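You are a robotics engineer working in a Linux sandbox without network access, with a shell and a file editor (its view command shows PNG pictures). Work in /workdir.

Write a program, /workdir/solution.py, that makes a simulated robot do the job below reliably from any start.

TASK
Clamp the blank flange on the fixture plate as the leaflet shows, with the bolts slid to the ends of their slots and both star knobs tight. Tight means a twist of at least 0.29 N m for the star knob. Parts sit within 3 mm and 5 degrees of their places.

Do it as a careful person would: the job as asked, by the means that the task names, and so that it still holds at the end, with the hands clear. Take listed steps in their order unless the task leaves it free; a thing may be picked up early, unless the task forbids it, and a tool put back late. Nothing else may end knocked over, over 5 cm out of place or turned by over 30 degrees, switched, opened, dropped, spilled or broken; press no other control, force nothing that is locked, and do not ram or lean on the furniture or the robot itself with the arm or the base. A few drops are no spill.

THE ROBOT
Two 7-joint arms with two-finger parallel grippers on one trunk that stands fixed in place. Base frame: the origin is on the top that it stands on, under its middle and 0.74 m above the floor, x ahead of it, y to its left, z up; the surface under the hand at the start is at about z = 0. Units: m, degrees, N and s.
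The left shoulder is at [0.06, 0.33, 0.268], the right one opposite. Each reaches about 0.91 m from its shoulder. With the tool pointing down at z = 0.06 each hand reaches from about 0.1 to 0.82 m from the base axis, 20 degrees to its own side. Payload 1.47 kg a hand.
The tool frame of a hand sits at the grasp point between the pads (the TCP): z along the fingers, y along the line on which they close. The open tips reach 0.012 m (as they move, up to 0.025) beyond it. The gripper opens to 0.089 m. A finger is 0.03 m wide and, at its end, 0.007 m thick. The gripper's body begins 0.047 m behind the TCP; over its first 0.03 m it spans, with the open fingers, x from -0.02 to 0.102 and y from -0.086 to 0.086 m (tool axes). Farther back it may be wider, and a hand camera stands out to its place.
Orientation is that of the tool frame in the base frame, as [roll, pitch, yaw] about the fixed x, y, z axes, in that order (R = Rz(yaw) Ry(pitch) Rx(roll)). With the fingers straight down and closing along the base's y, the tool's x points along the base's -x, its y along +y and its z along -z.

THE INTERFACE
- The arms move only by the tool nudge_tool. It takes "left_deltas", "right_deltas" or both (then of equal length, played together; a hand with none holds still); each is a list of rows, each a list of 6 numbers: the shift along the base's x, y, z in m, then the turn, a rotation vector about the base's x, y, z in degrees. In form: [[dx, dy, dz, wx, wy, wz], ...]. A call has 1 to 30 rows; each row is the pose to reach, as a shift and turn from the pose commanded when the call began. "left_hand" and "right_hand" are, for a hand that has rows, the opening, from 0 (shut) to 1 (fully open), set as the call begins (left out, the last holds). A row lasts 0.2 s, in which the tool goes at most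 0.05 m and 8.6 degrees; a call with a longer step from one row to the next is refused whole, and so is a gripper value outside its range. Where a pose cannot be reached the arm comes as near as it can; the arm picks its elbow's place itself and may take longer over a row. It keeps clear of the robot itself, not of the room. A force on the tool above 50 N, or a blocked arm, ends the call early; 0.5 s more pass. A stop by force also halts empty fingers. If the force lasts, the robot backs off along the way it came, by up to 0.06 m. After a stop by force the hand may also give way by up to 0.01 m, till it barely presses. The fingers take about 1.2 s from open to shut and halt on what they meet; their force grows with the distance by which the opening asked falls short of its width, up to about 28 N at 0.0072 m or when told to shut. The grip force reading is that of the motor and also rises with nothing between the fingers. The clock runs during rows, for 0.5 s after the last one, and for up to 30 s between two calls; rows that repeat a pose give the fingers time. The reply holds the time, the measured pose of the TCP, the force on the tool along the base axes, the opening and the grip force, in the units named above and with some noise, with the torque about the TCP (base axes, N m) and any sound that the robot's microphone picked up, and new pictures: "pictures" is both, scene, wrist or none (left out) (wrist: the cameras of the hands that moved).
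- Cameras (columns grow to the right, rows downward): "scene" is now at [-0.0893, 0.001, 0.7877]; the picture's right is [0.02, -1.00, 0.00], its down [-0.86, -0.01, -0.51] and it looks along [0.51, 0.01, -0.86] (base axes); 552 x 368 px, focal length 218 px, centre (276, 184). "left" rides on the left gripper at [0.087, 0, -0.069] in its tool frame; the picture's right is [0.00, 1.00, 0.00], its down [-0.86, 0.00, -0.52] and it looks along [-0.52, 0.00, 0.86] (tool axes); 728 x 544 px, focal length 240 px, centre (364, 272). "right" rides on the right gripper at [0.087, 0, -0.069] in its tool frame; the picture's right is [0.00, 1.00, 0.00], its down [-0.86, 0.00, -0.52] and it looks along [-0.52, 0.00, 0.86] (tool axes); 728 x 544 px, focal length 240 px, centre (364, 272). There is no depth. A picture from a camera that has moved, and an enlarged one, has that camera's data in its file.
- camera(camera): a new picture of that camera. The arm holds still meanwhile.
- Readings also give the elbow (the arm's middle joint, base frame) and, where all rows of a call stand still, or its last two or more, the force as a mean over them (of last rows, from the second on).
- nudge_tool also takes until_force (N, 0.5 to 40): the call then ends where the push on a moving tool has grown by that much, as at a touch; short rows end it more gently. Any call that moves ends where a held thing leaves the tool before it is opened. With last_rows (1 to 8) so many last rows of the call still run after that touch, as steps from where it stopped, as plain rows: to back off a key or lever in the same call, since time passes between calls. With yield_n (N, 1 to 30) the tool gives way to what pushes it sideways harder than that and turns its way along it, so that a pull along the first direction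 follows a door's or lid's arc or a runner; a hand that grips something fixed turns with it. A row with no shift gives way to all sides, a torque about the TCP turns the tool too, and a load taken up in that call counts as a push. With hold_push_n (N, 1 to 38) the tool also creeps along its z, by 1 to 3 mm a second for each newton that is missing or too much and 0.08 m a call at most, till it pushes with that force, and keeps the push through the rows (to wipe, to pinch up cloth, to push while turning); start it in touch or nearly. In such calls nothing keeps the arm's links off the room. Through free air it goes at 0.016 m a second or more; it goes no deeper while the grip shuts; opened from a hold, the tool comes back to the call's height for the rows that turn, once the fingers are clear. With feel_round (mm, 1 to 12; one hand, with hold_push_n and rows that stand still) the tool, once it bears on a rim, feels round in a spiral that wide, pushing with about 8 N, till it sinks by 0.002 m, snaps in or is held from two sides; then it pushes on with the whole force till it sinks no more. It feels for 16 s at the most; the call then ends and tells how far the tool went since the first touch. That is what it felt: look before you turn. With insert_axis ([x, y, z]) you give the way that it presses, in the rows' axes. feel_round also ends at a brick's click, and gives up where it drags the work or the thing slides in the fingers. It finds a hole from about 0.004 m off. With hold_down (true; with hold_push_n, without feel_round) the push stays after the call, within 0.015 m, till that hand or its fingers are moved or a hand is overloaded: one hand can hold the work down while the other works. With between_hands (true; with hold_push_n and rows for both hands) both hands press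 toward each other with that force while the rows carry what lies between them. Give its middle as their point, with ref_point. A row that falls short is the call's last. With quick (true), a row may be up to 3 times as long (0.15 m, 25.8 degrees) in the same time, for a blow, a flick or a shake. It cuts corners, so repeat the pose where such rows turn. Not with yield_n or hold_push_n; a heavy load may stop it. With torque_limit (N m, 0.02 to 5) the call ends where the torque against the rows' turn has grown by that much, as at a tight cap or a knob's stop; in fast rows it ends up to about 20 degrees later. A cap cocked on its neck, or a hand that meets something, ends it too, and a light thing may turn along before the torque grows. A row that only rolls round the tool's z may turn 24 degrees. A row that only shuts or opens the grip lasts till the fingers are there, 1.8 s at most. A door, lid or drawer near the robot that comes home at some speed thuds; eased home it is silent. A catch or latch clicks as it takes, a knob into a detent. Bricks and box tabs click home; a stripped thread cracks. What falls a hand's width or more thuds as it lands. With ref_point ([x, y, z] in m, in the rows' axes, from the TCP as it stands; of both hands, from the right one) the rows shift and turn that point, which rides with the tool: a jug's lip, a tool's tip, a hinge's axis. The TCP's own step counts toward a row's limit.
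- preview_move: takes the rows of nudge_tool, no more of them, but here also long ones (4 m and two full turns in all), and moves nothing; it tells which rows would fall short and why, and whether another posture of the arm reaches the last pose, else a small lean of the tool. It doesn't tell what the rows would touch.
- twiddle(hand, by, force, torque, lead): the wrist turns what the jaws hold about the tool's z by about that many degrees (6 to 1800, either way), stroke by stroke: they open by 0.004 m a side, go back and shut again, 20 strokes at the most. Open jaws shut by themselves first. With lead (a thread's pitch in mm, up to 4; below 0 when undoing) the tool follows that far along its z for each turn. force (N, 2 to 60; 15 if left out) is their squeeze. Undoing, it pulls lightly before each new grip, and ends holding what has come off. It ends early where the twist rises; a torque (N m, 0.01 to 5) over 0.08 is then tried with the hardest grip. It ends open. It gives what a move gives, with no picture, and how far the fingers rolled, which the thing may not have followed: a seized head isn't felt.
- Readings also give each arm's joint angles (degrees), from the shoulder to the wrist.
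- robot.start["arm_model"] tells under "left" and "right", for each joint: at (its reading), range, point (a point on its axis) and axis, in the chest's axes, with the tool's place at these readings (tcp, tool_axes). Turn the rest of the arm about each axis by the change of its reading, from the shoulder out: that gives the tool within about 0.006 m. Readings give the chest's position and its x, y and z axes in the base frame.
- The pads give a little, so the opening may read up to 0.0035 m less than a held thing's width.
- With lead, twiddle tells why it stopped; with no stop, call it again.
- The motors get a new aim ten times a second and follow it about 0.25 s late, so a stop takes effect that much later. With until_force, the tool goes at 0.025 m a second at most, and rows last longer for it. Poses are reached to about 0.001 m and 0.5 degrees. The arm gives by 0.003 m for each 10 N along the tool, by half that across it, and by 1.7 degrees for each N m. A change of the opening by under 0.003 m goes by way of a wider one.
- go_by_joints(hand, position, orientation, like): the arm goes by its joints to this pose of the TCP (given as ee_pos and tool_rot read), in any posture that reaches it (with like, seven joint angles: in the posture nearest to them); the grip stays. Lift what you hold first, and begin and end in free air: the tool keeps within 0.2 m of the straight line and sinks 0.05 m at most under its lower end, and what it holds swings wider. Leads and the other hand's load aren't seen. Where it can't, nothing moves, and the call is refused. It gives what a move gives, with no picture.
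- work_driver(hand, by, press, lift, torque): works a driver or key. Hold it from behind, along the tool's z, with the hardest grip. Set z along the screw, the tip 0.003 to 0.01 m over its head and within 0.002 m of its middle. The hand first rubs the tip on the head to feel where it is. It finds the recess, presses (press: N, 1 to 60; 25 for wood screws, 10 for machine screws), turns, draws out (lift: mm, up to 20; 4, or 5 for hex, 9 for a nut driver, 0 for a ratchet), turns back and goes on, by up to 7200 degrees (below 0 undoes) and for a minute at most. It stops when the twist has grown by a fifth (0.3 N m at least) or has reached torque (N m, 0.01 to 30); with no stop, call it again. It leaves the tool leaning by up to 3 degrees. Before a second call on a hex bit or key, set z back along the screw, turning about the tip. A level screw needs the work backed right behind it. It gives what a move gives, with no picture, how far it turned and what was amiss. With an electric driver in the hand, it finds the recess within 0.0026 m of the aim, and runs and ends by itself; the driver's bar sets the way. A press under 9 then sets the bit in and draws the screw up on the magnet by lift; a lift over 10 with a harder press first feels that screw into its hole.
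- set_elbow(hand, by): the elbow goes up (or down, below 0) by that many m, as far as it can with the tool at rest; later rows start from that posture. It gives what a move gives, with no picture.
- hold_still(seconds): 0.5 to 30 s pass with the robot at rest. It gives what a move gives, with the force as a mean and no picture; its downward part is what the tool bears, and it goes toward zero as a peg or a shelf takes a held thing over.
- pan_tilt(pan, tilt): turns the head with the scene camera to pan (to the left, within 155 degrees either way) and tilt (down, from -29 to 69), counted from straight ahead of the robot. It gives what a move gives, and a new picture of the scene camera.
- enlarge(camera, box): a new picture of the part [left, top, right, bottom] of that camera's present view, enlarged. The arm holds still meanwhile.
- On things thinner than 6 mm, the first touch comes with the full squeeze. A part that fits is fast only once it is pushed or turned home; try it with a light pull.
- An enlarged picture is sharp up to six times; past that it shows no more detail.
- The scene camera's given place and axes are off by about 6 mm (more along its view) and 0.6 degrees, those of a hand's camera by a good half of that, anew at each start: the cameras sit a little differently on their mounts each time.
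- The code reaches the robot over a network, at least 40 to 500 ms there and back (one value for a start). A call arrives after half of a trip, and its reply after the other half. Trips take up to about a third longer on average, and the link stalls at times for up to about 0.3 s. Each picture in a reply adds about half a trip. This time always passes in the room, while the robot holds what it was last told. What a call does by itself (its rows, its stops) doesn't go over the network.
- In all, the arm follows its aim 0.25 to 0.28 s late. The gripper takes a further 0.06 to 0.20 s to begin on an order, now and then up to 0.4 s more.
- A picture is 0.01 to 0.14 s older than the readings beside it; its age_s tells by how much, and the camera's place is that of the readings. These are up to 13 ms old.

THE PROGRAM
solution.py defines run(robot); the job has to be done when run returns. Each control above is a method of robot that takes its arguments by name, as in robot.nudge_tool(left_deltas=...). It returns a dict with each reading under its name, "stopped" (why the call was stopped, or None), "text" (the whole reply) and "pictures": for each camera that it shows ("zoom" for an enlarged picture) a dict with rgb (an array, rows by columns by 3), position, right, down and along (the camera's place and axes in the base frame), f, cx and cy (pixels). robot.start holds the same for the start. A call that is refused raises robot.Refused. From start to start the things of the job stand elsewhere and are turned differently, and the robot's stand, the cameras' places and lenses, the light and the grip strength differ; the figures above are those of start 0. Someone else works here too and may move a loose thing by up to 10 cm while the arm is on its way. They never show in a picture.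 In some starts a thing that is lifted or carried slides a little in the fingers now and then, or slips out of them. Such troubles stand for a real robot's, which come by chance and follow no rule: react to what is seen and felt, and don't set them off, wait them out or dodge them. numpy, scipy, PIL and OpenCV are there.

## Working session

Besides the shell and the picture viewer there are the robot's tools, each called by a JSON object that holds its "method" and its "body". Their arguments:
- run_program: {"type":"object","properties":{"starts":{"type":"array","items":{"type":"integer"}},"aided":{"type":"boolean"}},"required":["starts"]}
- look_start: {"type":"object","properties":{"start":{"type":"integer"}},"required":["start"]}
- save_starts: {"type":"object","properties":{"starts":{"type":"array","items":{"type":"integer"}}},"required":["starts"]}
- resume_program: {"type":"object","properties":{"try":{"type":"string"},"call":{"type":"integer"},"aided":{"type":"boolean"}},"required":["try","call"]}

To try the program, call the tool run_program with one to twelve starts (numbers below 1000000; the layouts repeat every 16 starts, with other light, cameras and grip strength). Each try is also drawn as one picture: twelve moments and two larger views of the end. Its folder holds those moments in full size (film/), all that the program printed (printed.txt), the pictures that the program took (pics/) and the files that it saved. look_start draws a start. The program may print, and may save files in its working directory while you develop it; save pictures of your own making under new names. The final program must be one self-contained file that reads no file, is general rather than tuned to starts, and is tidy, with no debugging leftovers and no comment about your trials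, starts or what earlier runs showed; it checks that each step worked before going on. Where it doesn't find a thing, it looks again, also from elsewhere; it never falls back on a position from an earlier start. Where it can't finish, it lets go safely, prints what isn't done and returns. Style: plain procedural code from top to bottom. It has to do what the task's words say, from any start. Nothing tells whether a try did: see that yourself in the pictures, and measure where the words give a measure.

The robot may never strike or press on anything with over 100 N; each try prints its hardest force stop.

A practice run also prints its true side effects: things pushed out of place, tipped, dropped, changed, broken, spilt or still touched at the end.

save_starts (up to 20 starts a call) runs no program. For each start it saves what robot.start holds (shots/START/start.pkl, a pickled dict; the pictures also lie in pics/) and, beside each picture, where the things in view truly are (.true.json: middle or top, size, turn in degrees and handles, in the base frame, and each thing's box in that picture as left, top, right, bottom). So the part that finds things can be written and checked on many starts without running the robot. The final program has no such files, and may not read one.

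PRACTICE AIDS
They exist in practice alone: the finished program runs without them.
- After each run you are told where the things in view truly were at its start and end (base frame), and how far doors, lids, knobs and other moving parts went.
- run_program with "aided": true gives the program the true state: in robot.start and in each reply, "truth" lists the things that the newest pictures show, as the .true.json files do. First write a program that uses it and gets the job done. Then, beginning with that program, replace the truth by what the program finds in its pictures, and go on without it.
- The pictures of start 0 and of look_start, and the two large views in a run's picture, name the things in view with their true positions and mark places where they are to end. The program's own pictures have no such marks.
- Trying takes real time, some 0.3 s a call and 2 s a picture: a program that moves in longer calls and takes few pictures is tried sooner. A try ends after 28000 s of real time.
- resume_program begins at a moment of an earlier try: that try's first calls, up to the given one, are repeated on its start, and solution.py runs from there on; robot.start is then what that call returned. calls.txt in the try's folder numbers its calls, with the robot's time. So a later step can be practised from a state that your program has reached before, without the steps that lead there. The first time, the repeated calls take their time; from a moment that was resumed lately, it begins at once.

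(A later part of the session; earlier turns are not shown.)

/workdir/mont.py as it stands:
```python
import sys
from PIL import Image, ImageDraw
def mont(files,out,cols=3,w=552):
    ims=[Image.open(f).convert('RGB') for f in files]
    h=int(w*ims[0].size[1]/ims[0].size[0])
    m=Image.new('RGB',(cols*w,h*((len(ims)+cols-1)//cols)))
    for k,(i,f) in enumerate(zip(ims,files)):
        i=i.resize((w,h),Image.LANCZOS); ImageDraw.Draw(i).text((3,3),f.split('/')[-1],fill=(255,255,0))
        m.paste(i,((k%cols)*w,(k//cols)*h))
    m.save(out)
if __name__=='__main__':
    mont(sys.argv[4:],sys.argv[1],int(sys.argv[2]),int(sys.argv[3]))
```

```bash
cd /workdir; cat > kin0.py <<'E'
import pickle,numpy as np
from scipy.spatial.transform import Rotation as Rot
np.set_printoptions(precision=4,suppress=True,linewidth=160)
def fk(m,q):
    R=np.eye(3);t=np.zeros(3);P=[];A=[]
    for i in range(7):
        a=np.array(m['axis'][i]);p=np.array(m['point'][i])
        P.append(R@p+t);A.append(R@a)
        Ri=Rot.from_rotvec(a/np.linalg.norm(a)*np.radians(q[i]-m['at'][i])).as_matrix()
        t=t+R@(p-Ri@p);R=R@Ri
    o=np.array([0,0,.268])
    return np.array(P)+o,np.array(A),R@np.array(m['tcp'])+t+o,R@np.array(m['tool_axes']).T
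if __name__=='__main__':
  for k in (0,7):
    s=pickle.load(open(f'shots/{k}/start.pkl','rb'))
    for h in ('left','right'):
        m=s['arm_model'][h]
        P,A,t,R=fk(m,np.zeros(7)); print(h);print(np.c_[P,A]);print(t);print(R)
  s=pickle.load(open(f'shots/0/start.pkl','rb'));m=s['arm_model']['right']
  for q,p in (([72.9,-29.3,-15.0,161.8,-9.7,47.2,-23.9],[206.5,-86,124.8]),([73.1,-29.9,-14.3,162.2,-9.4,47.3,-23.3],[201.2,-86.5,124.3]),([73.7,-7.9,-15.7,167.3,-5.6,20.3,-26.3],[202.,-87.1,24.3]),([100.6,12.8,-45.9,115.5,11.0,56.1,139.3],[330.4,89.8,170.7])):
    print(fk(m,q)[2]*1000-p)
  for q4 in (0,90,120,150,170,181):
    P,A,t,R=fk(m,[0,0,0,q4,0,0,0]);print(q4,P[4]-P[0],np.linalg.norm(P[4]-P[0]))
E
python3 kin0.py
```

```text
left
[[ 0.06    0.33    0.268   0.      0.     -1.    ]
 [ 0.06    0.33    0.268   0.      1.      0.    ]
 [ 0.06    0.33    0.5611 -0.0001 -0.     -1.    ]
 [ 0.1125  0.33    0.561   0.0001  1.     -0.    ]
 [ 0.035   0.33    0.9036  0.     -0.     -1.    ]
 [ 0.035   0.33    0.9036  0.      1.      0.    ]
 [-0.041   0.33    1.0006  0.      0.     -1.    ]]
[-0.041   0.33    1.1504]
[[-1. -0. -0.]
 [ 0. -1. -0.]
 [-0. -0.  1.]]
right
[[ 0.06   -0.33    0.268   0.      0.      1.    ]
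 [ 0.06   -0.33    0.268  -0.      1.      0.    ]
 [ 0.06   -0.33    0.561  -0.     -0.0001  1.    ]
 [ 0.1125 -0.33    0.561   0.      1.      0.    ]
 [ 0.0349 -0.33    0.9036 -0.0001  0.      1.    ]
 [ 0.0349 -0.33    0.9036 -0.0001  1.     -0.    ]
 [-0.041  -0.33    1.0006 -0.      0.      1.    ]]
[-0.041  -0.33    1.1504]
[[-1.      0.0001 -0.    ]
 [-0.0001 -1.      0.    ]
 [-0.      0.      1.    ]]
left
[[ 0.06    0.33    0.268   0.      0.     -1.    ]
 [ 0.06    0.33    0.268  -0.      1.      0.    ]
 [ 0.0601  0.33    0.561  -0.0001 -0.     -1.    ]
 [ 0.1125  0.33    0.561  -0.0001  1.     -0.    ]
 [ 0.035   0.33    0.9035 -0.0001 -0.     -1.    ]
 [ 0.035   0.33    0.9035 -0.0002  1.     -0.    ]
 [-0.041   0.33    1.0005 -0.0001  0.     -1.    ]]
[-0.041   0.33    1.1503]
[[-1.      0.0003  0.0001]
 [-0.0003 -1.     -0.    ]
 [ 0.0001 -0.      1.    ]]
right
[[ 0.06   -0.33    0.268   0.      0.      1.    ]
 [ 0.06   -0.33    0.268   0.0001  1.      0.    ]
 [ 0.06   -0.33    0.561  -0.0001 -0.      1.    ]
 [ 0.1125 -0.33    0.561   0.      1.      0.0001]
 [ 0.035  -0.33    0.9035  0.     -0.0001  1.    ]
 [ 0.035  -0.33    0.9035  0.0001  1.      0.0001]
 [-0.0411 -0.3301  1.0005  0.0001 -0.0001  1.    ]]
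[-0.041  -0.33    1.1503]
[[-1.     -0.0001  0.0001]
 [ 0.0001 -1.     -0.0001]
 [ 0.0001 -0.0001  1.    ]]
[-0.4668 -0.7565 -0.649 ]
[0.1109 0.4238 0.3822]
[-0.2936 -0.331   0.1005]
[-0.1624 -0.0172 -0.3481]
0 [-0.0251  0.      0.6356] 0.6360815494190954
90 [0.395  0.     0.3706] 0.5416518173723267
120 [0.3879 0.     0.1889] 0.4314761718391252
150 [0.2909 0.     0.0351] 0.29304017744035094
170 [ 0.1883  0.     -0.0309] 0.19085703142116825
181 [ 0.124   0.     -0.0509] 0.1340633092777749
```

```bash
cd /workdir; cat > dev.py <<'E'
import json,numpy as np,glob
from PIL import Image
np.set_printoptions(precision=4,suppress=True,linewidth=170)
def load(f):
    f=f[:-4] if f.endswith('.png') else f
    d=json.load(open(f+'.json'))
    d={k:np.array(v) if isinstance(v,list) else v for k,v in d.items()}
    d['rgb']=np.array(Image.open(f+'.png').convert('RGB'));return d
def ray(p,u,v): return p['along']+p['right']*(u-p['cx'])/p['f']+p['down']*(v-p['cy'])/p['f']
def back(p,u,v,z):
    d=ray(p,u,v);return p['position']+d*(z-p['position'][2])/d[2]
E
python3 -c "
from dev import *
P='runs/004_start0/pics/'
a=load(P+'016_right');b=load(P+'006_right');c=load(P+'025_right')
print({k:v for k,v in load(P+'017_zoom').items() if k!='rgb'},{k:v for k,v in a.items() if k!='rgb'})
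for z in (0.025,0.03,0.035):
  print(z,[back(a,*uv,z)[:2] for uv in ((106,61),(589,55),(512,269),(198,272),(350,179),(191,182),(511,179))])
  print(z,[back(b,*uv,z)[:2] for uv in ((585,221),(304,346),(194,242),(388,235),(537,157),(279,294))])
for z in (0.04,0.045): print([back(a,*uv,z)[:2] for uv in ((346,93),(278,183),(421,182),(352,247))])
d=load(P+'030_zoom')
print([back(d,u,v-544,0.03)[:2] for u,v in ((243,623),(356,621),(270,624),(331,623),(296,855),(339,855),(274,867),(359,866),(283,961),(363,960),(531,957),(477,679))])
"

```

```text
{'position': array([0.3767, 0.0583, 0.2392]), 'right': array([-0.0017, -1.    , -0.0052]), 'down': array([-0.8563, -0.0013,  0.5164]), 'along': array([-0.5164,  0.0053, -0.8563]), 'f': 480.2, 'cx': 364.0, 'cy': 344.0, 'age_s': 0.026} {'position': array([0.3767, 0.0582, 0.2392]), 'right': array([-0.0016, -1.    , -0.0052]), 'down': array([-0.8563, -0.0013,  0.5164]), 'along': array([-0.5164,  0.0052, -0.8563]), 'f': 240.1, 'cx': 364.0, 'cy': 272.0, 'age_s': 0.019}
0.025 [array([0.4158, 0.2357]), array([ 0.418 , -0.0919]), array([ 0.2514, -0.093 ]), array([0.2473, 0.2332]), array([0.3393, 0.0712]), array([0.3369, 0.2069]), array([ 0.3392, -0.0644])]
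0.025 [array([0.4207, 0.2327]), array([ 0.4241, -0.0922]), array([ 0.2556, -0.0959]), array([0.3425, 0.0692]), array([0.3424, 0.2037]), array([ 0.3446, -0.0658])]
0.03 [array([0.4148, 0.2315]), array([ 0.417 , -0.0884]), array([ 0.2543, -0.0895]), array([0.2503, 0.2291]), array([0.3401, 0.0709]), array([0.3379, 0.2034]), array([ 0.34  , -0.0616])]
0.03 [array([0.4168, 0.2294]), array([ 0.4201, -0.0878]), array([ 0.2556, -0.0915]), array([0.3404, 0.0698]), array([0.3404, 0.2011]), array([ 0.3424, -0.0621])]
0.035 [array([0.4139, 0.2274]), array([ 0.4161, -0.0849]), array([ 0.2572, -0.0859]), array([0.2533, 0.225 ]), array([0.341 , 0.0706]), array([0.3388, 0.2   ]), array([ 0.3409, -0.0587])]
0.035 [array([0.4129, 0.2261]), array([ 0.4161, -0.0835]), array([ 0.2556, -0.0871]), array([0.3383, 0.0704]), array([0.3383, 0.1985]), array([ 0.3403, -0.0584])]
[array([0.3963, 0.0712]), array([0.3389, 0.1275]), array([0.3396, 0.0143]), array([0.2832, 0.0703])]
[array([0.3958, 0.0709]), array([0.3399, 0.1258]), array([0.3405, 0.0154]), array([0.2855, 0.07  ])]
[array([ 0.3521, -0.0026]), array([ 0.3524, -0.0292]), array([ 0.3518, -0.0089]), array([ 0.352 , -0.0233]), array([ 0.2907, -0.0103]), array([ 0.2906, -0.0233]), array([ 0.2866, -0.0032]), array([ 0.2868, -0.0293]), array([ 0.2494, -0.0026]), array([ 0.2497, -0.0303]), array([ 0.2506, -0.0883]), array([ 0.3396, -0.0591])]
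```

```bash
cd /workdir; mkdir -p src; cat > src/10_geom.py <<'E'
"""Clamps the blank flange on the drilling fixture, in the order of the leaflet."""
import itertools

import cv2
import numpy as np
from scipy import ndimage
from scipy.spatial.transform import Rotation

MM = 0.001
UP = np.array([0.0, 0.0, 1.0])


# ---------------------------------------------------------------- poses (4 x 4 matrices)

def frame(position=(0, 0, 0), turn=(0, 0, 0)):
    """The pose at a position, turned by a rotation vector in degrees."""
    pose = np.eye(4)
    pose[:3, :3] = cv2.Rodrigues(np.radians(np.array(turn, float)))[0]
    pose[:3, 3] = position
    return pose


def apply(pose, points):
    return np.asarray(points, float) @ pose[:3, :3].T + pose[:3, 3]


def inverse(pose):
    return np.linalg.inv(pose)


def turn_of(pose):
    return Rotation.from_matrix(pose[:3, :3]).as_rotvec(degrees=True)


def yaw_of(pose):
    return np.degrees(np.arctan2(pose[1, 0], pose[0, 0]))


def lean_of(pose):
    """Degrees between a pose's z and the upright."""
    return np.degrees(np.arccos(np.clip(pose[2, 2], -1, 1)))


def wrap(angle, period=360.0):
    return (angle + period / 2) % period - period / 2


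def unit(vectors):
    vectors = np.asarray(vectors, float)
    return vectors / (np.linalg.norm(vectors, axis=-1, keepdims=True) + 1e-12)


def shifted(pose, shift):
    return frame(shift) @ pose


def pointing_down(position, yaw):
    """The tool pose with the fingers straight down and the camera on the side of yaw."""
    return frame(position, (0, 0, yaw)) @ frame(turn=(180, 0, 0))

E
cat > src/20_model.py <<'E'

# ---------------------------------------------------------------- shapes of the things (mm)

def circle(radius, x=0.0, y=0.0, corners=36):
    angles = np.arange(corners) * 2 * np.pi / corners
    return np.c_[x + radius * np.cos(angles), y + radius * np.sin(angles)]


def oblong(x0, x1, y0, y1):
    return np.array([[x0, y0], [x1, y0], [x1, y1], [x0, y1]], float)


def solid(outline, z0, z1, colour, taper=1.0):
    """An anticlockwise outline drawn up from z0 to z1, where it is scaled by taper."""
    outline = np.array(outline, float) * MM
    centre = outline.mean(0)
    lower = np.c_[outline, np.full(len(outline), z0 * MM)]
    upper = np.c_[centre + (outline - centre) * taper, np.full(len(outline), z1 * MM)]
    rim = np.concatenate([np.linspace(a, b, 24, endpoint=False)
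                          for a, b in zip(outline, np.roll(outline, -1, 0))]) - centre
    radii = np.interp(np.radians(np.arange(-180, 181)), np.arctan2(rim[:, 1], rim[:, 0]),
                      np.hypot(*rim.T), period=2 * np.pi)
    return dict(lower=lower, upper=upper, centre=centre, radii=radii, z0=z0 * MM, z1=z1 * MM,
                taper=taper, colour=colour)


def turned(profile, colour, x=0.0, y=0.0):
    """A round body from its (radius, height) profile."""
    return [solid(circle(r0, x, y), z0, z1, colour, r1 / r0)
            for (r0, z0), (r1, z1) in zip(profile, profile[1:]) if z1 > z0]


def inside(solids, points, margin=0.0):
    """Which points lie in any of the solids, grown by the margin."""
    found = np.zeros(points.shape[:-1], bool)
    for body in solids:
        z = points[..., 2]
        level = (z > body['z0'] - margin) & (z < body['z1'] + margin) & ~found
        offset = points[level][:, :2] - body['centre']
        angle = np.degrees(np.arctan2(offset[:, 1], offset[:, 0])) + 180.5
        share = np.clip((z[level] - body['z0']) / (body['z1'] - body['z0']), 0, 1)
        radius = body['radii'][angle.astype(int)] * (1 + (body['taper'] - 1) * share)
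        found[level] = np.hypot(*offset.T) < radius + margin
    return found


def shape(solids, marks=(), step=2.0):
    """A model: its solids, and points along its edges with their direction and adjoining faces.

    A mark is a line on a level face, as (points, height, 1 if that face looks up, else -1)."""
    rows = []

    def add_edge(a, b, normal_a, normal_b, crease):
        length = np.linalg.norm(b - a)
        count = max(1, round(length / (step * MM)))
        for share in (np.arange(count) + 0.5) / count:
            rows.append(np.r_[a + (b - a) * share, (b - a) / length, normal_a, normal_b, crease, length / count])

    for body in solids:
        lower, upper = body['lower'], body['upper']
        normals = unit(np.cross(np.roll(lower, -1, 0) - lower, upper - lower))
        for i, normal in enumerate(normals):
            j = (i + 1) % len(lower)
            add_edge(lower[i], lower[j], normal, -UP, True)
            add_edge(upper[i], upper[j], normal, UP, True)
            add_edge(lower[j], upper[j], normal, normals[j], normal @ normals[j] < 0.5)
    for points, z, side in marks:
        points = np.c_[points, np.full(len(points), z)] * MM
        for a, b in zip(points, points[1:]):
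            add_edge(a, b, side * UP, side * UP, True)
    rows = np.array(rows)
    corners = np.concatenate([body[end] for body in solids for end in ('lower', 'upper')])
    low, high = corners.min(0), corners.max(0)
    return dict(solids=solids, points=rows[:, :3], tangents=rows[:, 3:6], normal_a=rows[:, 6:9],
                normal_b=rows[:, 9:12], crease=rows[:, 12] > 0, length=rows[:, 13], corners=corners,
                middle=(low + high) / 2, radius=np.linalg.norm(corners - (low + high) / 2, axis=1).max())


def hole(radius, z, x=0.0, y=0.0, side=1):
    points = circle(radius, x, y, 24)
    return np.r_[points, points[:1]], z, side

E
cat > fitplate.py <<'E'
from dev import *
exec(open('src/10_geom.py').read()); exec(open('src/20_model.py').read())
from scipy.optimize import least_squares
def view(p):
    T=np.eye(4);T[:3,:3]=np.c_[p['right'],p['down'],p['along']];T[:3,3]=p['position']
    U,_,V=np.linalg.svd(T[:3,:3]);T[:3,:3]=U@V
    return dict(pose=T,f=p['f'],c=np.array([p['cx'],p['cy']])-0.5,img=cv2.GaussianBlur(np.sqrt(p['rgb'].astype(np.float32)),(0,0),0.7),rgb=p['rgb'])
def project(v,P):
    Q=apply(inverse(v['pose']),P); return Q[...,:2]/np.maximum(Q[...,2:],1e-3)*v['f']+v['c']
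def visible(model,pose,v):
    eye=apply(inverse(pose),v['pose'][:3,3]); rays=unit(eye-model['points'])
    fa=(rays*model['normal_a']).sum(1)>0; fb=(rays*model['normal_b']).sum(1)>0
    i=np.flatnonzero((fa!=fb)|(fa&model['crease']))
    t=np.geomspace(0.0008,0.07,28)
    i=i[~inside(model['solids'],model['points'][i,None]+rays[i,None]*t[:,None],-0.0002).any(1)]
    return i
def measure(v,P,Tn,reach):
    uv=project(v,P);t=unit(project(v,P+Tn*1e-4)-uv);n=np.c_[-t[:,1],t[:,0]]
    s=np.arange(-reach-1,reach+1.01,0.5)
    prof=0
    for k in (-1.5,0,1.5):
        g=(uv[:,None]+n[:,None]*s[:,None]+t[:,None]*k).astype(np.float32)
        prof=prof+cv2.remap(v['img'],g[...,0],g[...,1],cv2.INTER_LINEAR,borderMode=cv2.BORDER_REPLICATE)/3
    d=np.linalg.norm(prof[:,2:]-prof[:,:-2],axis=2);s=s[1:-1]
    sc=d*np.exp(-0.5*(s/(0.8*reach))**2)
    pk=np.zeros_like(d,bool);pk[:,1:-1]=(d[:,1:-1]>=d[:,2:])&(d[:,1:-1]>d[:,:-2])
    j=np.clip((sc*pk).argmax(1),1,len(s)-2);r=np.arange(len(j))
    a,b,c=d[r,j-1],d[r,j],d[r,j+1]
    off=s[j]+0.5*np.clip(0.5*(a-c)/(a-2*b+c-1e-9),-1,1)
    h,w=v['img'].shape[:2]
    ok=pk[r,j]&(b>0.15)&(uv>4).all(1)&(uv[:,0]<w-4)&(uv[:,1]<h-4)
    return uv+n*off[:,None],n,ok
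def draw(v,P,name,ok=None,scale=2):
    im=cv2.resize(v['rgb'],None,fx=scale,fy=scale,interpolation=cv2.INTER_CUBIC)
    for k,u in enumerate((project(v,P)+0.5)*scale-0.5):
        cv2.circle(im,(int(round(u[0])),int(round(u[1]))),1,(0,255,0) if ok is None or ok[k] else (255,0,0),-1)
    if name: Image.fromarray(im).save(name)
    return im
def plate(d):
    H=d['H'];marks=[]
    sol=[]
    for s in (-1,1):
        y=s*d['sy']
        marks.append(hole(d['hr'],H,0,s*d['hy']))
        marks.append((np.array([[d['lip'],y-d['si']],[d['end'],y-d['si']],[d['end'],y+d['si']],[d['lip'],y+d['si']]]),H,1))
        for e in (-1,1): marks.append((np.array([[-d['X'],y+e*d['so']],[-54,y+e*d['so']]]),H,1))
    marks.append(hole(d['cr'],H))
    pins=[]
    for x,y in ((1,0),(-1,0),(0,1),(0,-1)):
        marks.append(hole(d['pr'],d['pz'],x*d['pd'],y*d['pd']))
        pins+=turned([(d['pr'],H),(d['pr'],d['pz'])],'m',x*d['pd'],y*d['pd'])
    X,Y=d['X'],d['Y']
    marks.append((np.array([[-X,d['sy']+d['so']],[-X,Y],[X,Y],[X,-Y],[-X,-Y],[-X,-d['sy']-d['so']]]),H,1))
    marks.append((np.array([[-X,d['sy']-d['so']],[-X,-d['sy']+d['so']]]),H,1))
    return marks
def markpts(marks,counts=None):
    P=[];T=[];C=[];L=[]
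    for m,(pts,z,_) in enumerate(marks):
        pts=np.c_[pts,np.full(len(pts),z)]*MM
        for a,b in zip(pts,pts[1:]):
            n=max(1,round(np.linalg.norm(b-a)/0.004)) if counts is None else counts[len(C)]
            C.append(n)
            for s in (np.arange(n)+.5)/n: P.append(a+(b-a)*s);T.append(unit(b-a));L.append(m)
    return np.array(P),np.array(T),C,np.array(L)
if __name__=='__main__':
    Pth='runs/004_start0/pics/'
    V=[view(load(Pth+n)) for n in '006_right 007_zoom 011_right 012_zoom 016_right 017_zoom 020_right 021_zoom 025_right 026_zoom 029_right 030_zoom 034_right 035_zoom'.split()]
    N=[v['pose'].copy() for v in V]
    d=dict(H=32,X=80,Y=158,sy=86,si=7,so=13.5,lip=-49,end=12,hr=7.5,hy=130,cr=11,pr=8,pz=44,pd=55)
    keys=list(d);x=np.r_[np.zeros(6),0.34,0.0705,0.7,0,0,list(d.values())]
    _,_,C,L=markpts(plate(d))
    def setup(x):
        for v,n in zip(V,N): v['pose']=n@frame(x[:3]*MM,x[3:6])
        P,T,_,_=markpts(plate(dict(zip(keys,x[11:]))),C);F=frame((x[6],x[7],0),(0,0,x[8]))
        return apply(F,P),T@F[:3,:3].T
    def proj(v,P,x):
        uv=project(v,P);r=(uv-v['c'])/v['f']
        return v['c']+r*v['f']*(1+x[9]*0.01+x[10]*0.01*(r**2).sum(1,keepdims=True))
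    for it,reach in enumerate((10,8,6,4,3,2,2,2)):
        P,T=setup(x);M=[measure(v,P,T,reach*(v['f']/240)**0.5) for v in V]
        def res(y):
            P,T=setup(y)
            return np.r_[np.concatenate([((proj(v,P,y)-m)*n).sum(1)[ok] for v,(m,n,ok) in zip(V,M)]),(y[11:]-x[11:])*(30 if it<3 else 0.01),y[9:11]*(1000 if it<7 else 0)]
        s=least_squares(res,x,loss='cauchy',f_scale=max(0.4,reach/6),x_scale='jac',max_nfev=12);x=s.x
        print(it,np.median(np.abs(s.fun)),x[:11],{k:round(float(v),2) for k,v in zip(keys,x[11:])})
    P,T=setup(x)
    for v,(m,n,ok) in zip(V,M):
        r=((proj(v,P,x)-m)*n).sum(1)[ok];print(ok.sum(),np.median(np.abs(r)).round(3),end=' | ')
    draw(V[11],P,'pics/a.png',M[11][2]);draw(V[9],P,'pics/b.png',M[9][2])
E
time python3 fitplate.py
```

```text
0 0.574621147202087 [ 0.1076 -1.7775  2.5672 -0.2054  0.0009  0.347   0.3399  0.0698  0.184   0.      0.    ] {'H': 34.42, 'X': 74.75, 'Y': 155.02, 'sy': 86.85, 'si': 6.63, 'so': 12.9, 'lip': -49.0, 'end': 12.02, 'hr': 6.02, 'hy': 127.54, 'cr': 10.51, 'pr': 7.59, 'pz': 43.59, 'pd': 54.97}
1 0.47290698836023937 [ 0.1352 -1.8871  2.565  -0.2266 -0.0195  0.4048  0.34    0.0697  0.0952  0.0001 -0.    ] {'H': 34.44, 'X': 74.2, 'Y': 155.01, 'sy': 86.87, 'si': 6.58, 'so': 12.89, 'lip': -49.0, 'end': 11.97, 'hr': 6.05, 'hy': 127.53, 'cr': 10.5, 'pr': 7.64, 'pz': 43.57, 'pd': 54.97}
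2 0.4459120504198637 [ 0.1275 -1.8673  2.574  -0.2223 -0.0235  0.4259  0.34    0.0697  0.0615  0.     -0.    ] {'H': 34.45, 'X': 74.13, 'Y': 155.02, 'sy': 86.87, 'si': 6.56, 'so': 12.89, 'lip': -49.0, 'end': 11.94, 'hr': 6.05, 'hy': 127.53, 'cr': 10.48, 'pr': 7.65, 'pz': 43.57, 'pd': 54.97}
3 0.41162071122377986 [ 0.0565 -7.353  11.8301 -0.2028 -0.0188  0.4642  0.34    0.0697  0.0281  0.      0.    ] {'H': 23.69, 'X': 74.04, 'Y': 155.02, 'sy': 86.84, 'si': 6.55, 'so': 12.87, 'lip': -377.29, 'end': 11.81, 'hr': 6.03, 'hy': 127.5, 'cr': 10.4, 'pr': 7.66, 'pz': 32.79, 'pd': 54.96}
4 0.3791481761826292 [ 0.0575 -9.6288 15.6279 -0.2007 -0.0187  0.4576  0.34    0.0697  0.0348  0.     -0.    ] {'H': 19.07, 'X': 74.08, 'Y': 155.22, 'sy': 86.79, 'si': 6.59, 'so': 12.91, 'lip': -382.13, 'end': 11.83, 'hr': 6.0, 'hy': 127.63, 'cr': 10.37, 'pr': 7.67, 'pz': 28.36, 'pd': 54.95}
5 0.360937548551965 [ 0.0561 -9.7491 15.7515 -0.2121 -0.0115  0.4391  0.34    0.0697  0.0585  0.     -0.    ] {'H': 18.88, 'X': 74.07, 'Y': 155.27, 'sy': 86.79, 'si': 6.63, 'so': 12.91, 'lip': -382.14, 'end': 11.84, 'hr': 5.98, 'hy': 127.66, 'cr': 10.34, 'pr': 7.67, 'pz': 28.18, 'pd': 54.95}
6 0.35686884748041847 [  0.0536 -10.0287  16.2064  -0.2136  -0.0096   0.4361   0.34     0.0697   0.0629   0.      -0.    ] {'H': 18.34, 'X': 74.09, 'Y': 155.28, 'sy': 86.78, 'si': 6.65, 'so': 12.91, 'lip': -382.12, 'end': 11.85, 'hr': 5.97, 'hy': 127.66, 'cr': 10.32, 'pr': 7.67, 'pz': 27.65, 'pd': 54.95}
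7 0.36564790182360785 [ 0.0596 -9.3467 14.9501 -0.2156 -0.0102  0.4326  0.34    0.0697  0.0653  0.1086  0.0153] {'H': 19.67, 'X': 74.06, 'Y': 155.21, 'sy': 86.76, 'si': 6.64, 'so': 12.9, 'lip': -380.66, 'end': 11.84, 'hr': 5.97, 'hy': 127.64, 'cr': 10.3, 'pr': 7.67, 'pz': 28.99, 'pd': 54.93}
370 0.341 | 309 0.355 | 297 0.357 | 253 0.253 | 375 0.382 | 213 0.498 | 314 0.355 | 273 0.285 | 360 0.288 | 130 0.688 | 196 0.427 | 105 0.728 | 221 0.298 | 156 0.414 | 
real	0m49.216s
user	0m52.805s
sys	0m0.667s
```

```bash
cd /workdir; python3 mont.py pics/m.png 1 1300 pics/a.png pics/b.png
```

```text
(no output)
```

View /workdir/pics/m.png

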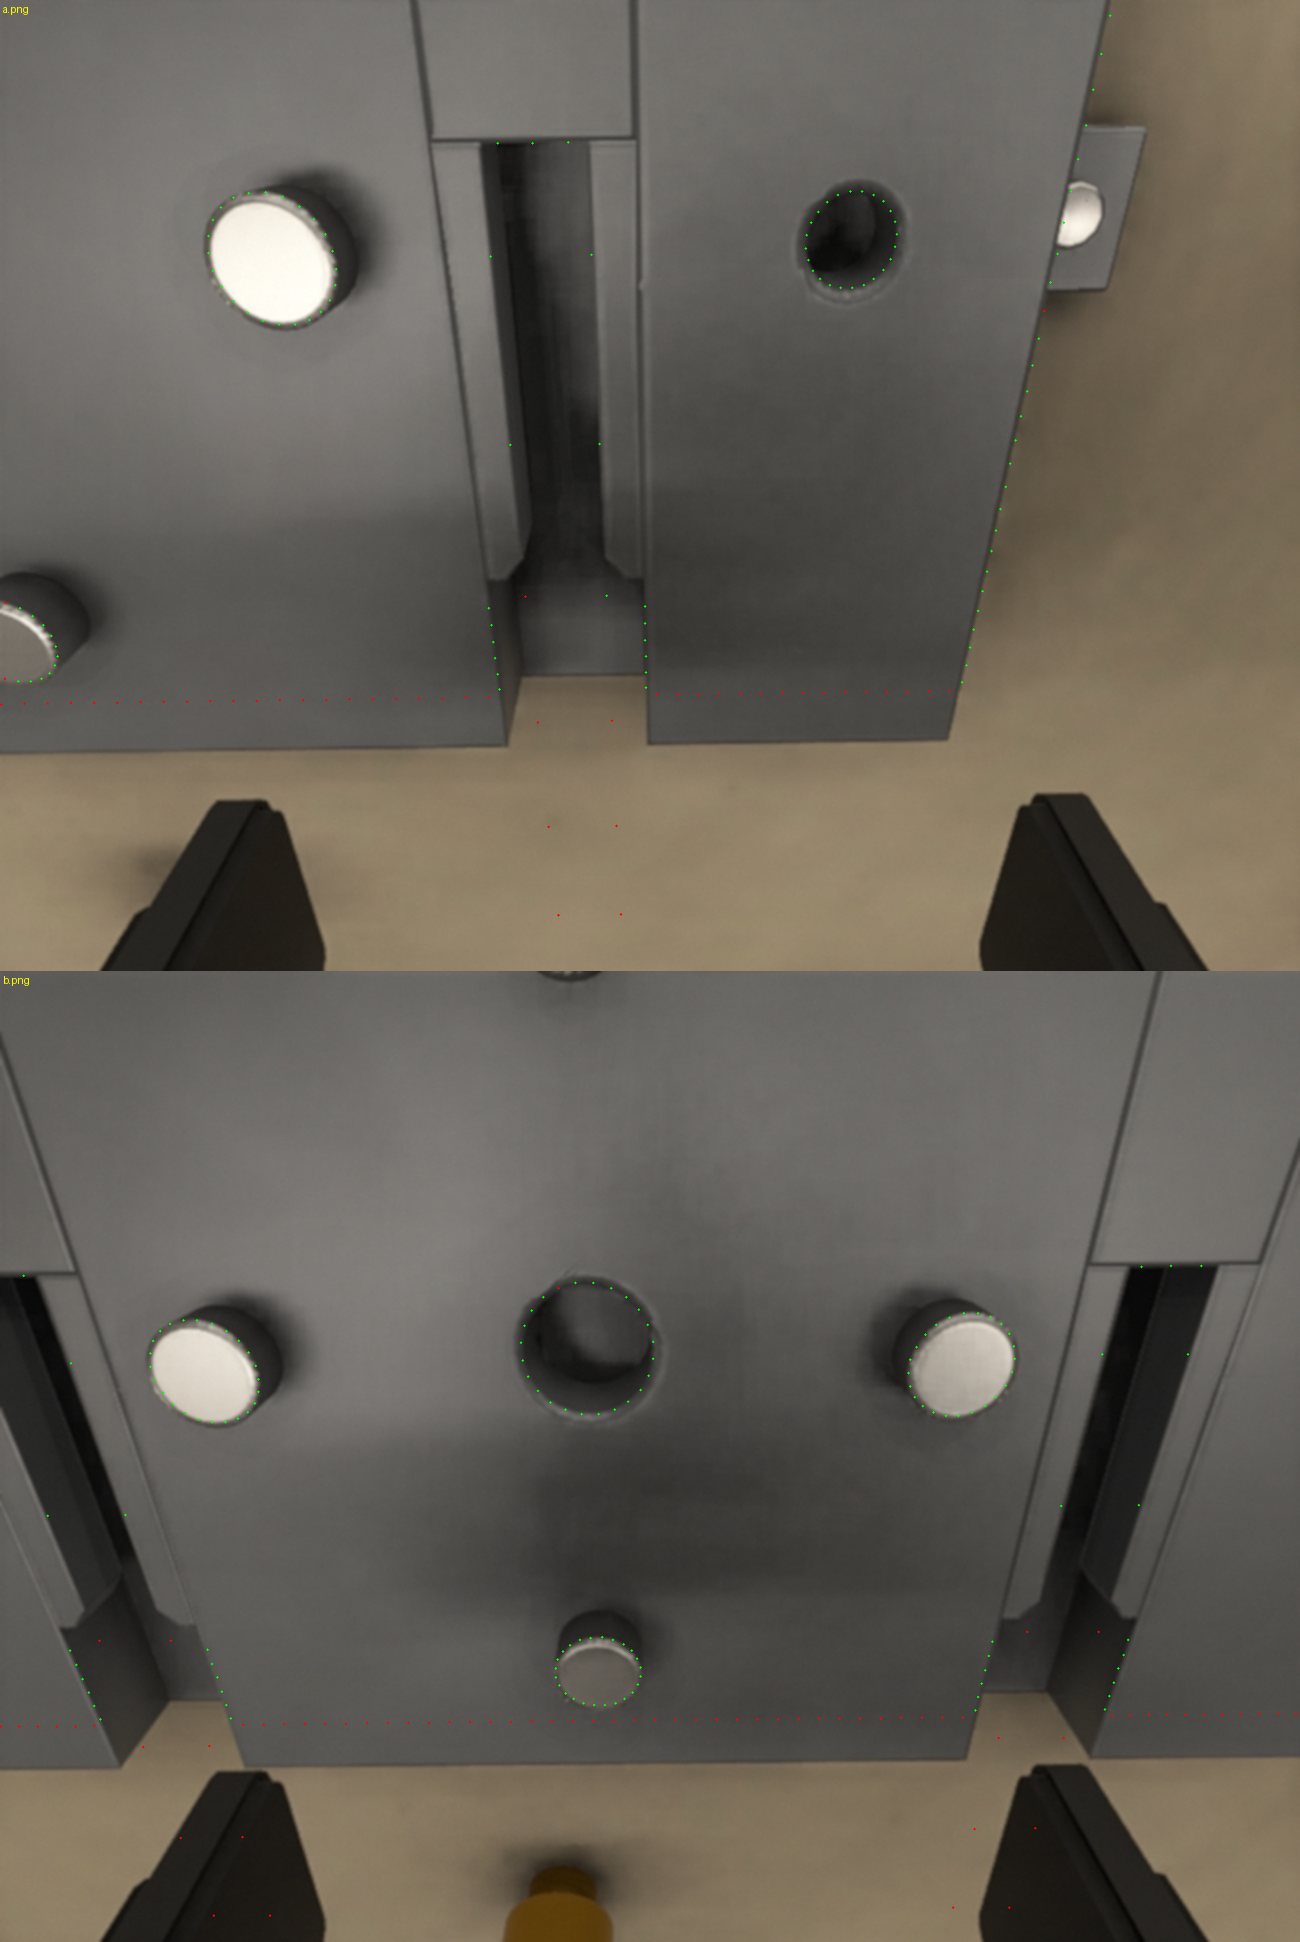

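```bash
cd /workdir; cat > src/40_kin.py <<'E'

# ---------------------------------------------------------------- the arms

def arm_model(start, hand):
    """An arm's joint axes and tool pose in the base frame, at the readings of the start."""
    given = start['arm_model'][hand]
    chest = frame(start['chest position'])
    tool = frame(given['tcp'])
    tool[:3, :3] = np.array(given['tool_axes']).T
    return dict(at=np.array(given['at']), limits=np.array(given['range']), axes=unit(given['axis']),
                points=apply(chest, given['point']), tool=chest @ tool)


def arm_chain(arm, joints):
    """The points and axes of the joints, and the tool's pose, at these joint angles."""
    pose, points, axes = np.eye(4), [], []
    for point, axis, angle in zip(arm['points'], arm['axes'], joints - arm['at']):
        points.append(apply(pose, point))
        axes.append(pose[:3, :3] @ axis)
        link = frame(turn=axis * angle)
        link[:3, 3] = point - link[:3, :3] @ point
        pose = pose @ link
    return np.array(points), np.array(axes), pose @ arm['tool']


def solve_arm(arm, pose, seed):
    """Joint angles near the seed that reach a pose, or None. The last joint is not limited."""
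    low, high = arm['limits'][:6, 0] + 4, arm['limits'][:6, 1] - 4
    joints = np.array(seed, float)
    for count in range(40):
        points, axes, tool = arm_chain(arm, joints)
        spin = cv2.Rodrigues(pose[:3, :3] @ tool[:3, :3].T)[0].ravel()
        miss = np.r_[pose[:3, 3] - tool[:3, 3], 0.2 * spin]
        if count > 5 and np.linalg.norm(miss) < 0.3 * MM:
            return np.r_[joints[:6], wrap(joints[6])]
        jacobian = np.c_[np.cross(axes, tool[:3, 3] - points), 0.2 * axes].T
        pull = np.radians(seed - joints) * [0.1, 0, 0.5, 0, 0.5, 0, 0] * (count < 8)
        step = pull + jacobian.T @ np.linalg.solve(jacobian @ jacobian.T + 1e-4 * np.eye(6), miss - jacobian @ pull)
        joints += np.degrees(step) / max(1.0, np.abs(step).max() / 0.5)
        joints[:6] = np.clip(joints[:6], low, high)
    return None


def posture(arm, pose, wrist=0):
    """Joint angles with the elbow up; wrist is 0, or the roll that folds the hand in toward the base."""
    away = pose[:3, 3] - arm['points'][0]
    heading = np.degrees(np.arctan2(away[1], away[0])) * np.sign(arm['axes'][0, 2])
    seed = np.array([heading, 0, 0, 150, wrist, -30 if wrist else 30, 0], float)
    seed[6] = turn_of(inverse(arm_chain(arm, seed)[2]) @ pose)[2] * np.sign(arm['axes'][6] @ arm['tool'][:3, 2])
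    return solve_arm(arm, pose, seed)

E
cat > t1.py <<'E'
import pickle,time
from dev import *
for f in ('10_geom','40_kin'): exec(open(f'src/{f}.py').read())
s=pickle.load(open('shots/0/start.pkl','rb'))
np.set_printoptions(precision=0)
for h,sg in (('right',-1),('left',1)):
  a=arm_model(s,h)
  for r in (0.09,0.14,0.2,0.23,0.3,0.5,0.68,0.71):
    for z in (0.03,0.2):
      t=time.time()
      print(h,r,z,[posture(a,pointing_down((0.06+r*0.8,sg*(0.33-0.6*r),z),-sg*37),w) for w in (0,150,-150)],round(time.time()-t,3))
E
python3 t1.py
```

```text
right 0.09 0.03 [None, array([  55.,  -18.,  -11.,  175.,  171.,  -23., -165.]), array([  19.,  -18.,   11.,  175., -171.,  -23.,  164.])] 0.088
right 0.09 0.2 [array([ 37., -97.,  -0., 172.,  -0., 105.,  -0.]), None, None] 0.07
right 0.14 0.03 [None, None, None] 0.097
right 0.14 0.2 [array([ 37., -80.,  -0., 170.,  -0.,  90.,  -0.]), None, None] 0.071
right 0.2 0.03 [None, None, None] 0.106
right 0.2 0.2 [array([ 37., -60.,   0., 165.,  -0.,  75.,  -0.]), None, None] 0.072
right 0.23 0.03 [None, None, None] 0.1
right 0.23 0.2 [array([ 37., -51.,   0., 161.,  -0.,  70.,  -0.]), None, None] 0.073
right 0.3 0.03 [array([ 37.,  -6.,   0., 164.,  -0.,  22.,  -0.]), array([  24.,   17.,   15.,  133.,  171.,  -31., -170.]), array([  49.,   17.,  -15.,  133., -171.,  -31.,  170.])] 0.06
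right 0.3 0.2 [array([ 37., -33.,   0., 151.,  -0.,  61.,  -0.]), None, None] 0.073
right 0.5 0.03 [array([ 37.,  24.,  -0., 122.,  -0.,  35.,  -0.]), array([  29.,   50.,   14.,   78.,  167.,  -54., -171.]), array([  44.,   50.,  -14.,   78., -167.,  -54.,  171.])] 0.018
right 0.5 0.2 [array([ 37.,   7.,  -0., 113.,  -0.,  60.,  -0.]), array([  30.,   39.,   14.,   67.,  171.,  -75., -174.]), array([  44.,   39.,  -14.,   67., -171.,  -75.,  174.])] 0.034
right 0.68 0.03 [array([37., 56., -0., 66., -0., 58., -0.]), None, None] 0.071
right 0.68 0.2 [array([37., 48., -0., 51., -0., 81., -0.]), None, None] 0.071
right 0.71 0.03 [array([37., 66., -0., 47., -0., 67., -0.]), None, None] 0.073
right 0.71 0.2 [None, None, None] 0.099
left 0.09 0.03 [None, array([  55.,  -18.,  -11.,  175.,  171.,  -23., -165.]), array([  19.,  -18.,   11.,  175., -171.,  -23.,  164.])] 0.086
left 0.09 0.2 [array([ 37., -97.,  -0., 172.,  -0., 105.,  -0.]), None, None] 0.07
left 0.14 0.03 [None, None, None] 0.101
left 0.14 0.2 [array([ 37., -80.,  -0., 170.,  -0.,  90.,  -0.]), None, None] 0.071
left 0.2 0.03 [None, None, None] 0.099
left 0.2 0.2 [array([ 37., -60.,  -0., 165.,  -0.,  75.,  -0.]), None, None] 0.079
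left 0.23 0.03 [array([ 37., -20.,   0., 177.,  -0.,  23.,  -0.]), None, None] 0.075
left 0.23 0.2 [array([ 37., -51.,  -0., 161.,  -0.,  70.,  -0.]), None, None] 0.07
left 0.3 0.03 [array([ 37.,  -6.,  -0., 164.,  -0.,  22.,  -0.]), array([  24.,   17.,   15.,  133.,  171.,  -31., -170.]), array([  49.,   17.,  -15.,  133., -171.,  -31.,  170.])] 0.058
left 0.3 0.2 [array([ 37., -33.,  -0., 151.,  -0.,  61.,  -0.]), None, None] 0.077
left 0.5 0.03 [array([ 37.,  24.,  -0., 122.,  -0.,  35.,  -0.]), array([  29.,   50.,   14.,   78.,  167.,  -54., -171.]), array([  44.,   50.,  -14.,   78., -167.,  -54.,  171.])] 0.018
left 0.5 0.2 [array([ 37.,   7.,  -0., 113.,  -0.,  60.,  -0.]), array([  30.,   40.,   14.,   66.,  171.,  -75., -174.]), array([  44.,   40.,  -14.,   66., -171.,  -75.,  174.])] 0.035
left 0.68 0.03 [array([37., 56., -0., 66., -0., 58., -0.]), None, None] 0.071
left 0.68 0.2 [array([37., 48., -0., 51.,  0., 81., -0.]), None, None] 0.071
left 0.71 0.03 [array([37., 66., -0., 47.,  0., 67., -0.]), None, None] 0.073
left 0.71 0.2 [None, None, None] 0.098
```

```bash
cd /workdir; cat > src/40_kin.py <<'E'

# ---------------------------------------------------------------- the arms

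def about(axis, degrees):
    """Rotation matrices about the y (1) or z (2) axis, for any array of angles."""
    i, j = (axis + 1) % 3, (axis + 2) % 3
    angle = np.radians(degrees)
    matrix = np.zeros(np.shape(angle) + (3, 3))
    matrix[..., axis, axis] = 1
    matrix[..., i, i] = matrix[..., j, j] = np.cos(angle)
    matrix[..., j, i], matrix[..., i, j] = np.sin(angle), -np.sin(angle)
    return matrix


def arm_model(start, hand):
    """An arm's links as they lie with all joints at zero, where the axes are z and y in turn."""
    given = start['arm_model'][hand]
    pose, points, signs = frame(start['chest position']), [], []
    for point, axis, angle in zip(np.array(given['point']), unit(given['axis']), given['at']):
        points.append(apply(pose, point))
        signs.append(np.sign((pose[:3, :3] @ axis).sum()))
        pose = pose @ frame(point) @ frame(turn=-angle * axis) @ frame(-point)
    return dict(shoulder=points[0], upper=points[3] - points[0], fore=points[4] - points[3],
                hand=apply(pose, given['tcp']) - points[4], signs=np.array(signs), limits=np.array(given['range']))


def arm_chain(arm, joints):
    """Shoulder, elbow, wrist and the tool's pose at joint angles (one set or an array of them)."""
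    angles = np.asarray(joints) * arm['signs']
    links = list(itertools.accumulate((about(2 - i % 2, angles[..., i]) for i in range(7)), np.matmul))
    elbow = arm['shoulder'] + links[2] @ arm['upper']
    wrist = elbow + links[3] @ arm['fore']
    tool = np.tile(np.eye(4), angles.shape[:-1] + (1, 1))
    tool[..., :3, :3], tool[..., :3, 3] = links[6] @ about(2, 180), wrist + links[5] @ arm['hand']
    return elbow, wrist, tool


def postures(arm, pose):
    """Joint angles that reach a tool pose within the limits, one row for each posture."""
    last = np.tile(np.arange(-160.0, 161, 4), 2)
    branch = np.repeat([1, -1], len(last) // 2)[:, None]
    hand = pose[:3, :3] @ about(2, -last - 180)
    wrist = pose[:3, 3] - hand @ arm['hand'] - arm['shoulder']
    upper, fore = np.linalg.norm(arm['upper']), np.linalg.norm(arm['fore'])
    with np.errstate(invalid='ignore'):
        bend = np.arccos(((wrist ** 2).sum(1) - upper ** 2 - fore ** 2) / (2 * upper * fore))
        bend = np.degrees(bend + np.arctan2(*arm['upper'][::2]) - np.arctan2(*arm['fore'][::2]))
        local = arm['upper'] @ about(1, bend) + arm['fore']
        level = wrist - hand[..., 1] * (wrist * hand[..., 1]).sum(1, keepdims=True)
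        cosine = local[:, 2:] / np.linalg.norm(level, axis=1, keepdims=True)
        z = unit(level) * cosine + branch * np.cross(hand[..., 1], unit(level)) * np.sqrt(1 - cosine ** 2)
    x = unit(wrist - z * local[:, 2:]) * np.sign(local[:, :1])
    forearm = np.stack([x, np.cross(z, x), z], axis=2)
    top, end = forearm @ about(1, -bend), forearm.transpose(0, 2, 1) @ hand
    rows = []
    for side in (1, -1):
        angles = np.degrees([np.arctan2(side * top[:, 1, 2], side * top[:, 0, 2]), side * np.arccos(top[:, 2, 2].clip(-1, 1)),
                             np.arctan2(side * top[:, 2, 1], -side * top[:, 2, 0]),
                             np.arctan2(-end[:, 0, 1], end[:, 1, 1]), np.arctan2(-end[:, 2, 0], end[:, 2, 2])])
        rows.append(np.c_[angles[:3].T, bend, angles[3:].T, last] * arm['signs'])
    rows = np.concatenate(rows)
    return rows[((rows > arm['limits'][:, 0] + 3) & (rows < arm['limits'][:, 1] - 3)).all(1)]

E
cat > t1.py <<'E'
import pickle,time
from dev import *
for f in ('10_geom','40_kin'): exec(open(f'src/{f}.py').read())
s=pickle.load(open('shots/0/start.pkl','rb'))
for h,sg in (('right',-1),('left',1)):
  a=arm_model(s,h);print(a); print(arm_chain(a,s[h+'_joint angles']),s[h+'_elbow'])
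np.set_printoptions(precision=0)
for r in (0.09,0.14,0.2,0.23,0.3,0.5,0.71):
    for z in (0.03,0.2):
      t=time.time();T=pointing_down((0.06+r*0.8,sg*(0.33-0.6*r),z),-sg*37+70)
      Q=postures(a,T);t=time.time()-t
      print(h,r,z,len(Q),round(t,4))
      if len(Q):
        e,w,TT=arm_chain(a,Q);print('   err',np.abs(TT-T).max().round(5))
        for i in np.argsort(np.abs(Q[:,2])-300*e[:,2]+np.abs(Q[:,4])*.1)[:3]: print('    ',Q[i],e[i]*1000)
E
python3 t1.py
```

```text
{'shoulder': array([ 0.0599, -0.3299,  0.268 ]), 'upper': array([ 0.0525, -0.    ,  0.293 ]), 'fore': array([-0.0776,  0.0001,  0.3426]), 'hand': array([-0.0759, -0.    ,  0.2468]), 'signs': array([1., 1., 1., 1., 1., 1., 1.]), 'limits': array([[-175.,  175.],
       [-116.,  118.],
       [-175.,  175.],
       [  -3.,  181.],
       [-175.,  175.],
       [ -95.,  178.],
       [-175.,  175.]])}
(array([ 0.0724, -0.5387,  0.4798]), array([ 0.3467, -0.3393,  0.5712]), array([[-1.    ,  0.0003,  0.0001,  0.4016],
       [ 0.0003,  1.    , -0.0003, -0.287 ],
       [-0.0001, -0.0003, -1.    ,  0.3244],
       [ 0.    ,  0.    ,  0.    ,  1.    ]])) [0.0756, -0.541, 0.4787]
{'shoulder': array([0.0599, 0.3301, 0.268 ]), 'upper': array([ 0.0525, -0.    ,  0.293 ]), 'fore': array([-0.0775,  0.    ,  0.3426]), 'hand': array([-0.076 , -0.    ,  0.2468]), 'signs': array([-1.,  1., -1.,  1., -1.,  1., -1.]), 'limits': array([[-175.,  175.],
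       [-116.,  118.],
       [-175.,  175.],
       [  -3.,  181.],
       [-175.,  175.],
       [ -95.,  178.],
       [-175.,  175.]])}
(array([0.0362, 0.3624, 0.563 ]), array([0.3167, 0.1515, 0.5771]), array([[-1.    , -0.0006,  0.0012,  0.3773],
       [-0.0006,  1.    , -0.0005,  0.1051],
       [-0.0012, -0.0005, -1.    ,  0.3304],
       [ 0.    ,  0.    ,  0.    ,  1.    ]])) [0.0321, 0.3593, 0.5651]
left 0.09 0.03 34 0.0032
   err 1e-05
     [ 53. -18. -10. 175. 172. -23. -96.] [ 43. 368. 563.]
     [  16.  -18.   13.  175. -170.  -23. -128.] [ 15. 331. 562.]
     [ 58. -18. -13. 175. 170. -23. -92.] [ 47. 373. 562.]
left 0.09 0.2 113 0.002
   err 1e-05
     [  11.  -49.   11.  160. -171.  -69. -132.] [-127.  357.  498.]
     [ 63. -49. -11. 160. 171. -69. -88.] [-18. 503. 498.]
     [   7.  -50.   12.  160. -170.  -69. -136.] [-132.  341.  495.]
left 0.14 0.03 67 0.0019
   err 1e-05
     [   6.   -8.   26.  165. -170.  -22. -124.] [ 62. 307. 565.]
     [ 68.  -8. -27. 165. 170. -22. -96.] [ 83. 335. 565.]
     [  -1.   -9.   32.  166. -168.  -22. -128.] [ 59. 302. 564.]
left 0.14 0.2 115 0.002
   err 1e-05
     [  12.  -37.   14.  153. -170.  -63. -128.] [-73. 344. 534.]
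     [ 62. -37. -15. 153. 170. -63. -92.] [ 10. 455. 534.]
     [   6.  -37.   17.  153. -168.  -64. -132.] [-80. 330. 531.]
left 0.2 0.03 70 0.0019
   err 1e-05
     [  94.    5.  -62.  154. -169.  -24. -124.] [102. 276. 558.]
     [-21.   5.  62. 154. 169. -24. -96.] [124. 305. 558.]
     [ 100.    6.  -69.  154. -166.  -25. -128.] [ 99. 272. 557.]
left 0.2 0.2 121 0.002
   err 1e-05
     [ 34. -60.   2. 165.   2.  75.  68.] [-128.  457.  461.]
     [ 40. -60.  -2. 165.  -2.  75.  72.] [-114.  476.  461.]
     [ 29. -60.   6. 165.   6.  75.  64.] [-142.  436.  459.]
left 0.23 0.03 107 0.0019
   err 1e-05
     [ 35. -20.   3. 177.   3.  23.  68.] [ 15. 357. 561.]
     [ 40. -20.  -4. 177.  -3.  23.  72.] [ 22. 366. 561.]
     [ 30. -20.  11. 177.   9.  23.  64.] [  8. 348. 561.]
left 0.23 0.2 119 0.0018
   err 1e-05
     [ 34. -51.   2. 161.   2.  70.  68.] [-102.  437.  494.]
     [ 40. -51.  -3. 161.  -2.  70.  72.] [-87. 457. 494.]
     [ 28. -51.   7. 161.   6.  70.  64.] [-115.  417.  492.]
left 0.3 0.03 112 0.0018
   err 1e-05
     [ 27.  -6.  10. 164.   3.  22.  68.] [ 75. 312. 565.]
     [ 48.  -6. -11. 164.  -3.  22.  72.] [ 82. 321. 565.]
     [  9.  -6.  30. 163.   8.  22.  64.] [ 68. 302. 564.]
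left 0.3 0.2 118 0.0017
   err 1e-05
     [ 33. -33.   3. 151.   2.  61.  68.] [-37. 390. 543.]
     [ 41. -33.  -4. 151.  -2.  61.  72.] [-24. 408. 543.]
     [ 25. -33.  11. 151.   7.  62.  64.] [-50. 371. 542.]
left 0.5 0.03 89 0.0018
   err 1e-05
     [ 41.  24.  -4. 122.   3.  35.  68.] [188. 225. 515.]
     [ 33.  24.   4. 122.  -3.  35.  72.] [198. 237. 515.]
     [ 48.  24. -12. 122.   8.  35.  64.] [179. 212. 514.]
left 0.5 0.2 80 0.0017
   err 1e-05
     [ 53.   8. -17. 113.   3.  60.  68.] [125. 269. 552.]
     [ 19.   8.  19. 113.  -3.  60.  72.] [138. 286. 552.]
     [ 79.  10. -44. 113.   8.  60.  64.] [113. 251. 550.]
left 0.71 0.03 34 0.0021
   err 1e-05
     [39. 66. -5. 47.  5. 67. 68.] [287. 151. 340.]
     [34. 66.  6. 47. -6. 67. 72.] [296. 163. 340.]
     [ 44.  67. -17.  47.  16.  68.  64.] [278. 140. 337.]
left 0.71 0.2 0 0.0018
```

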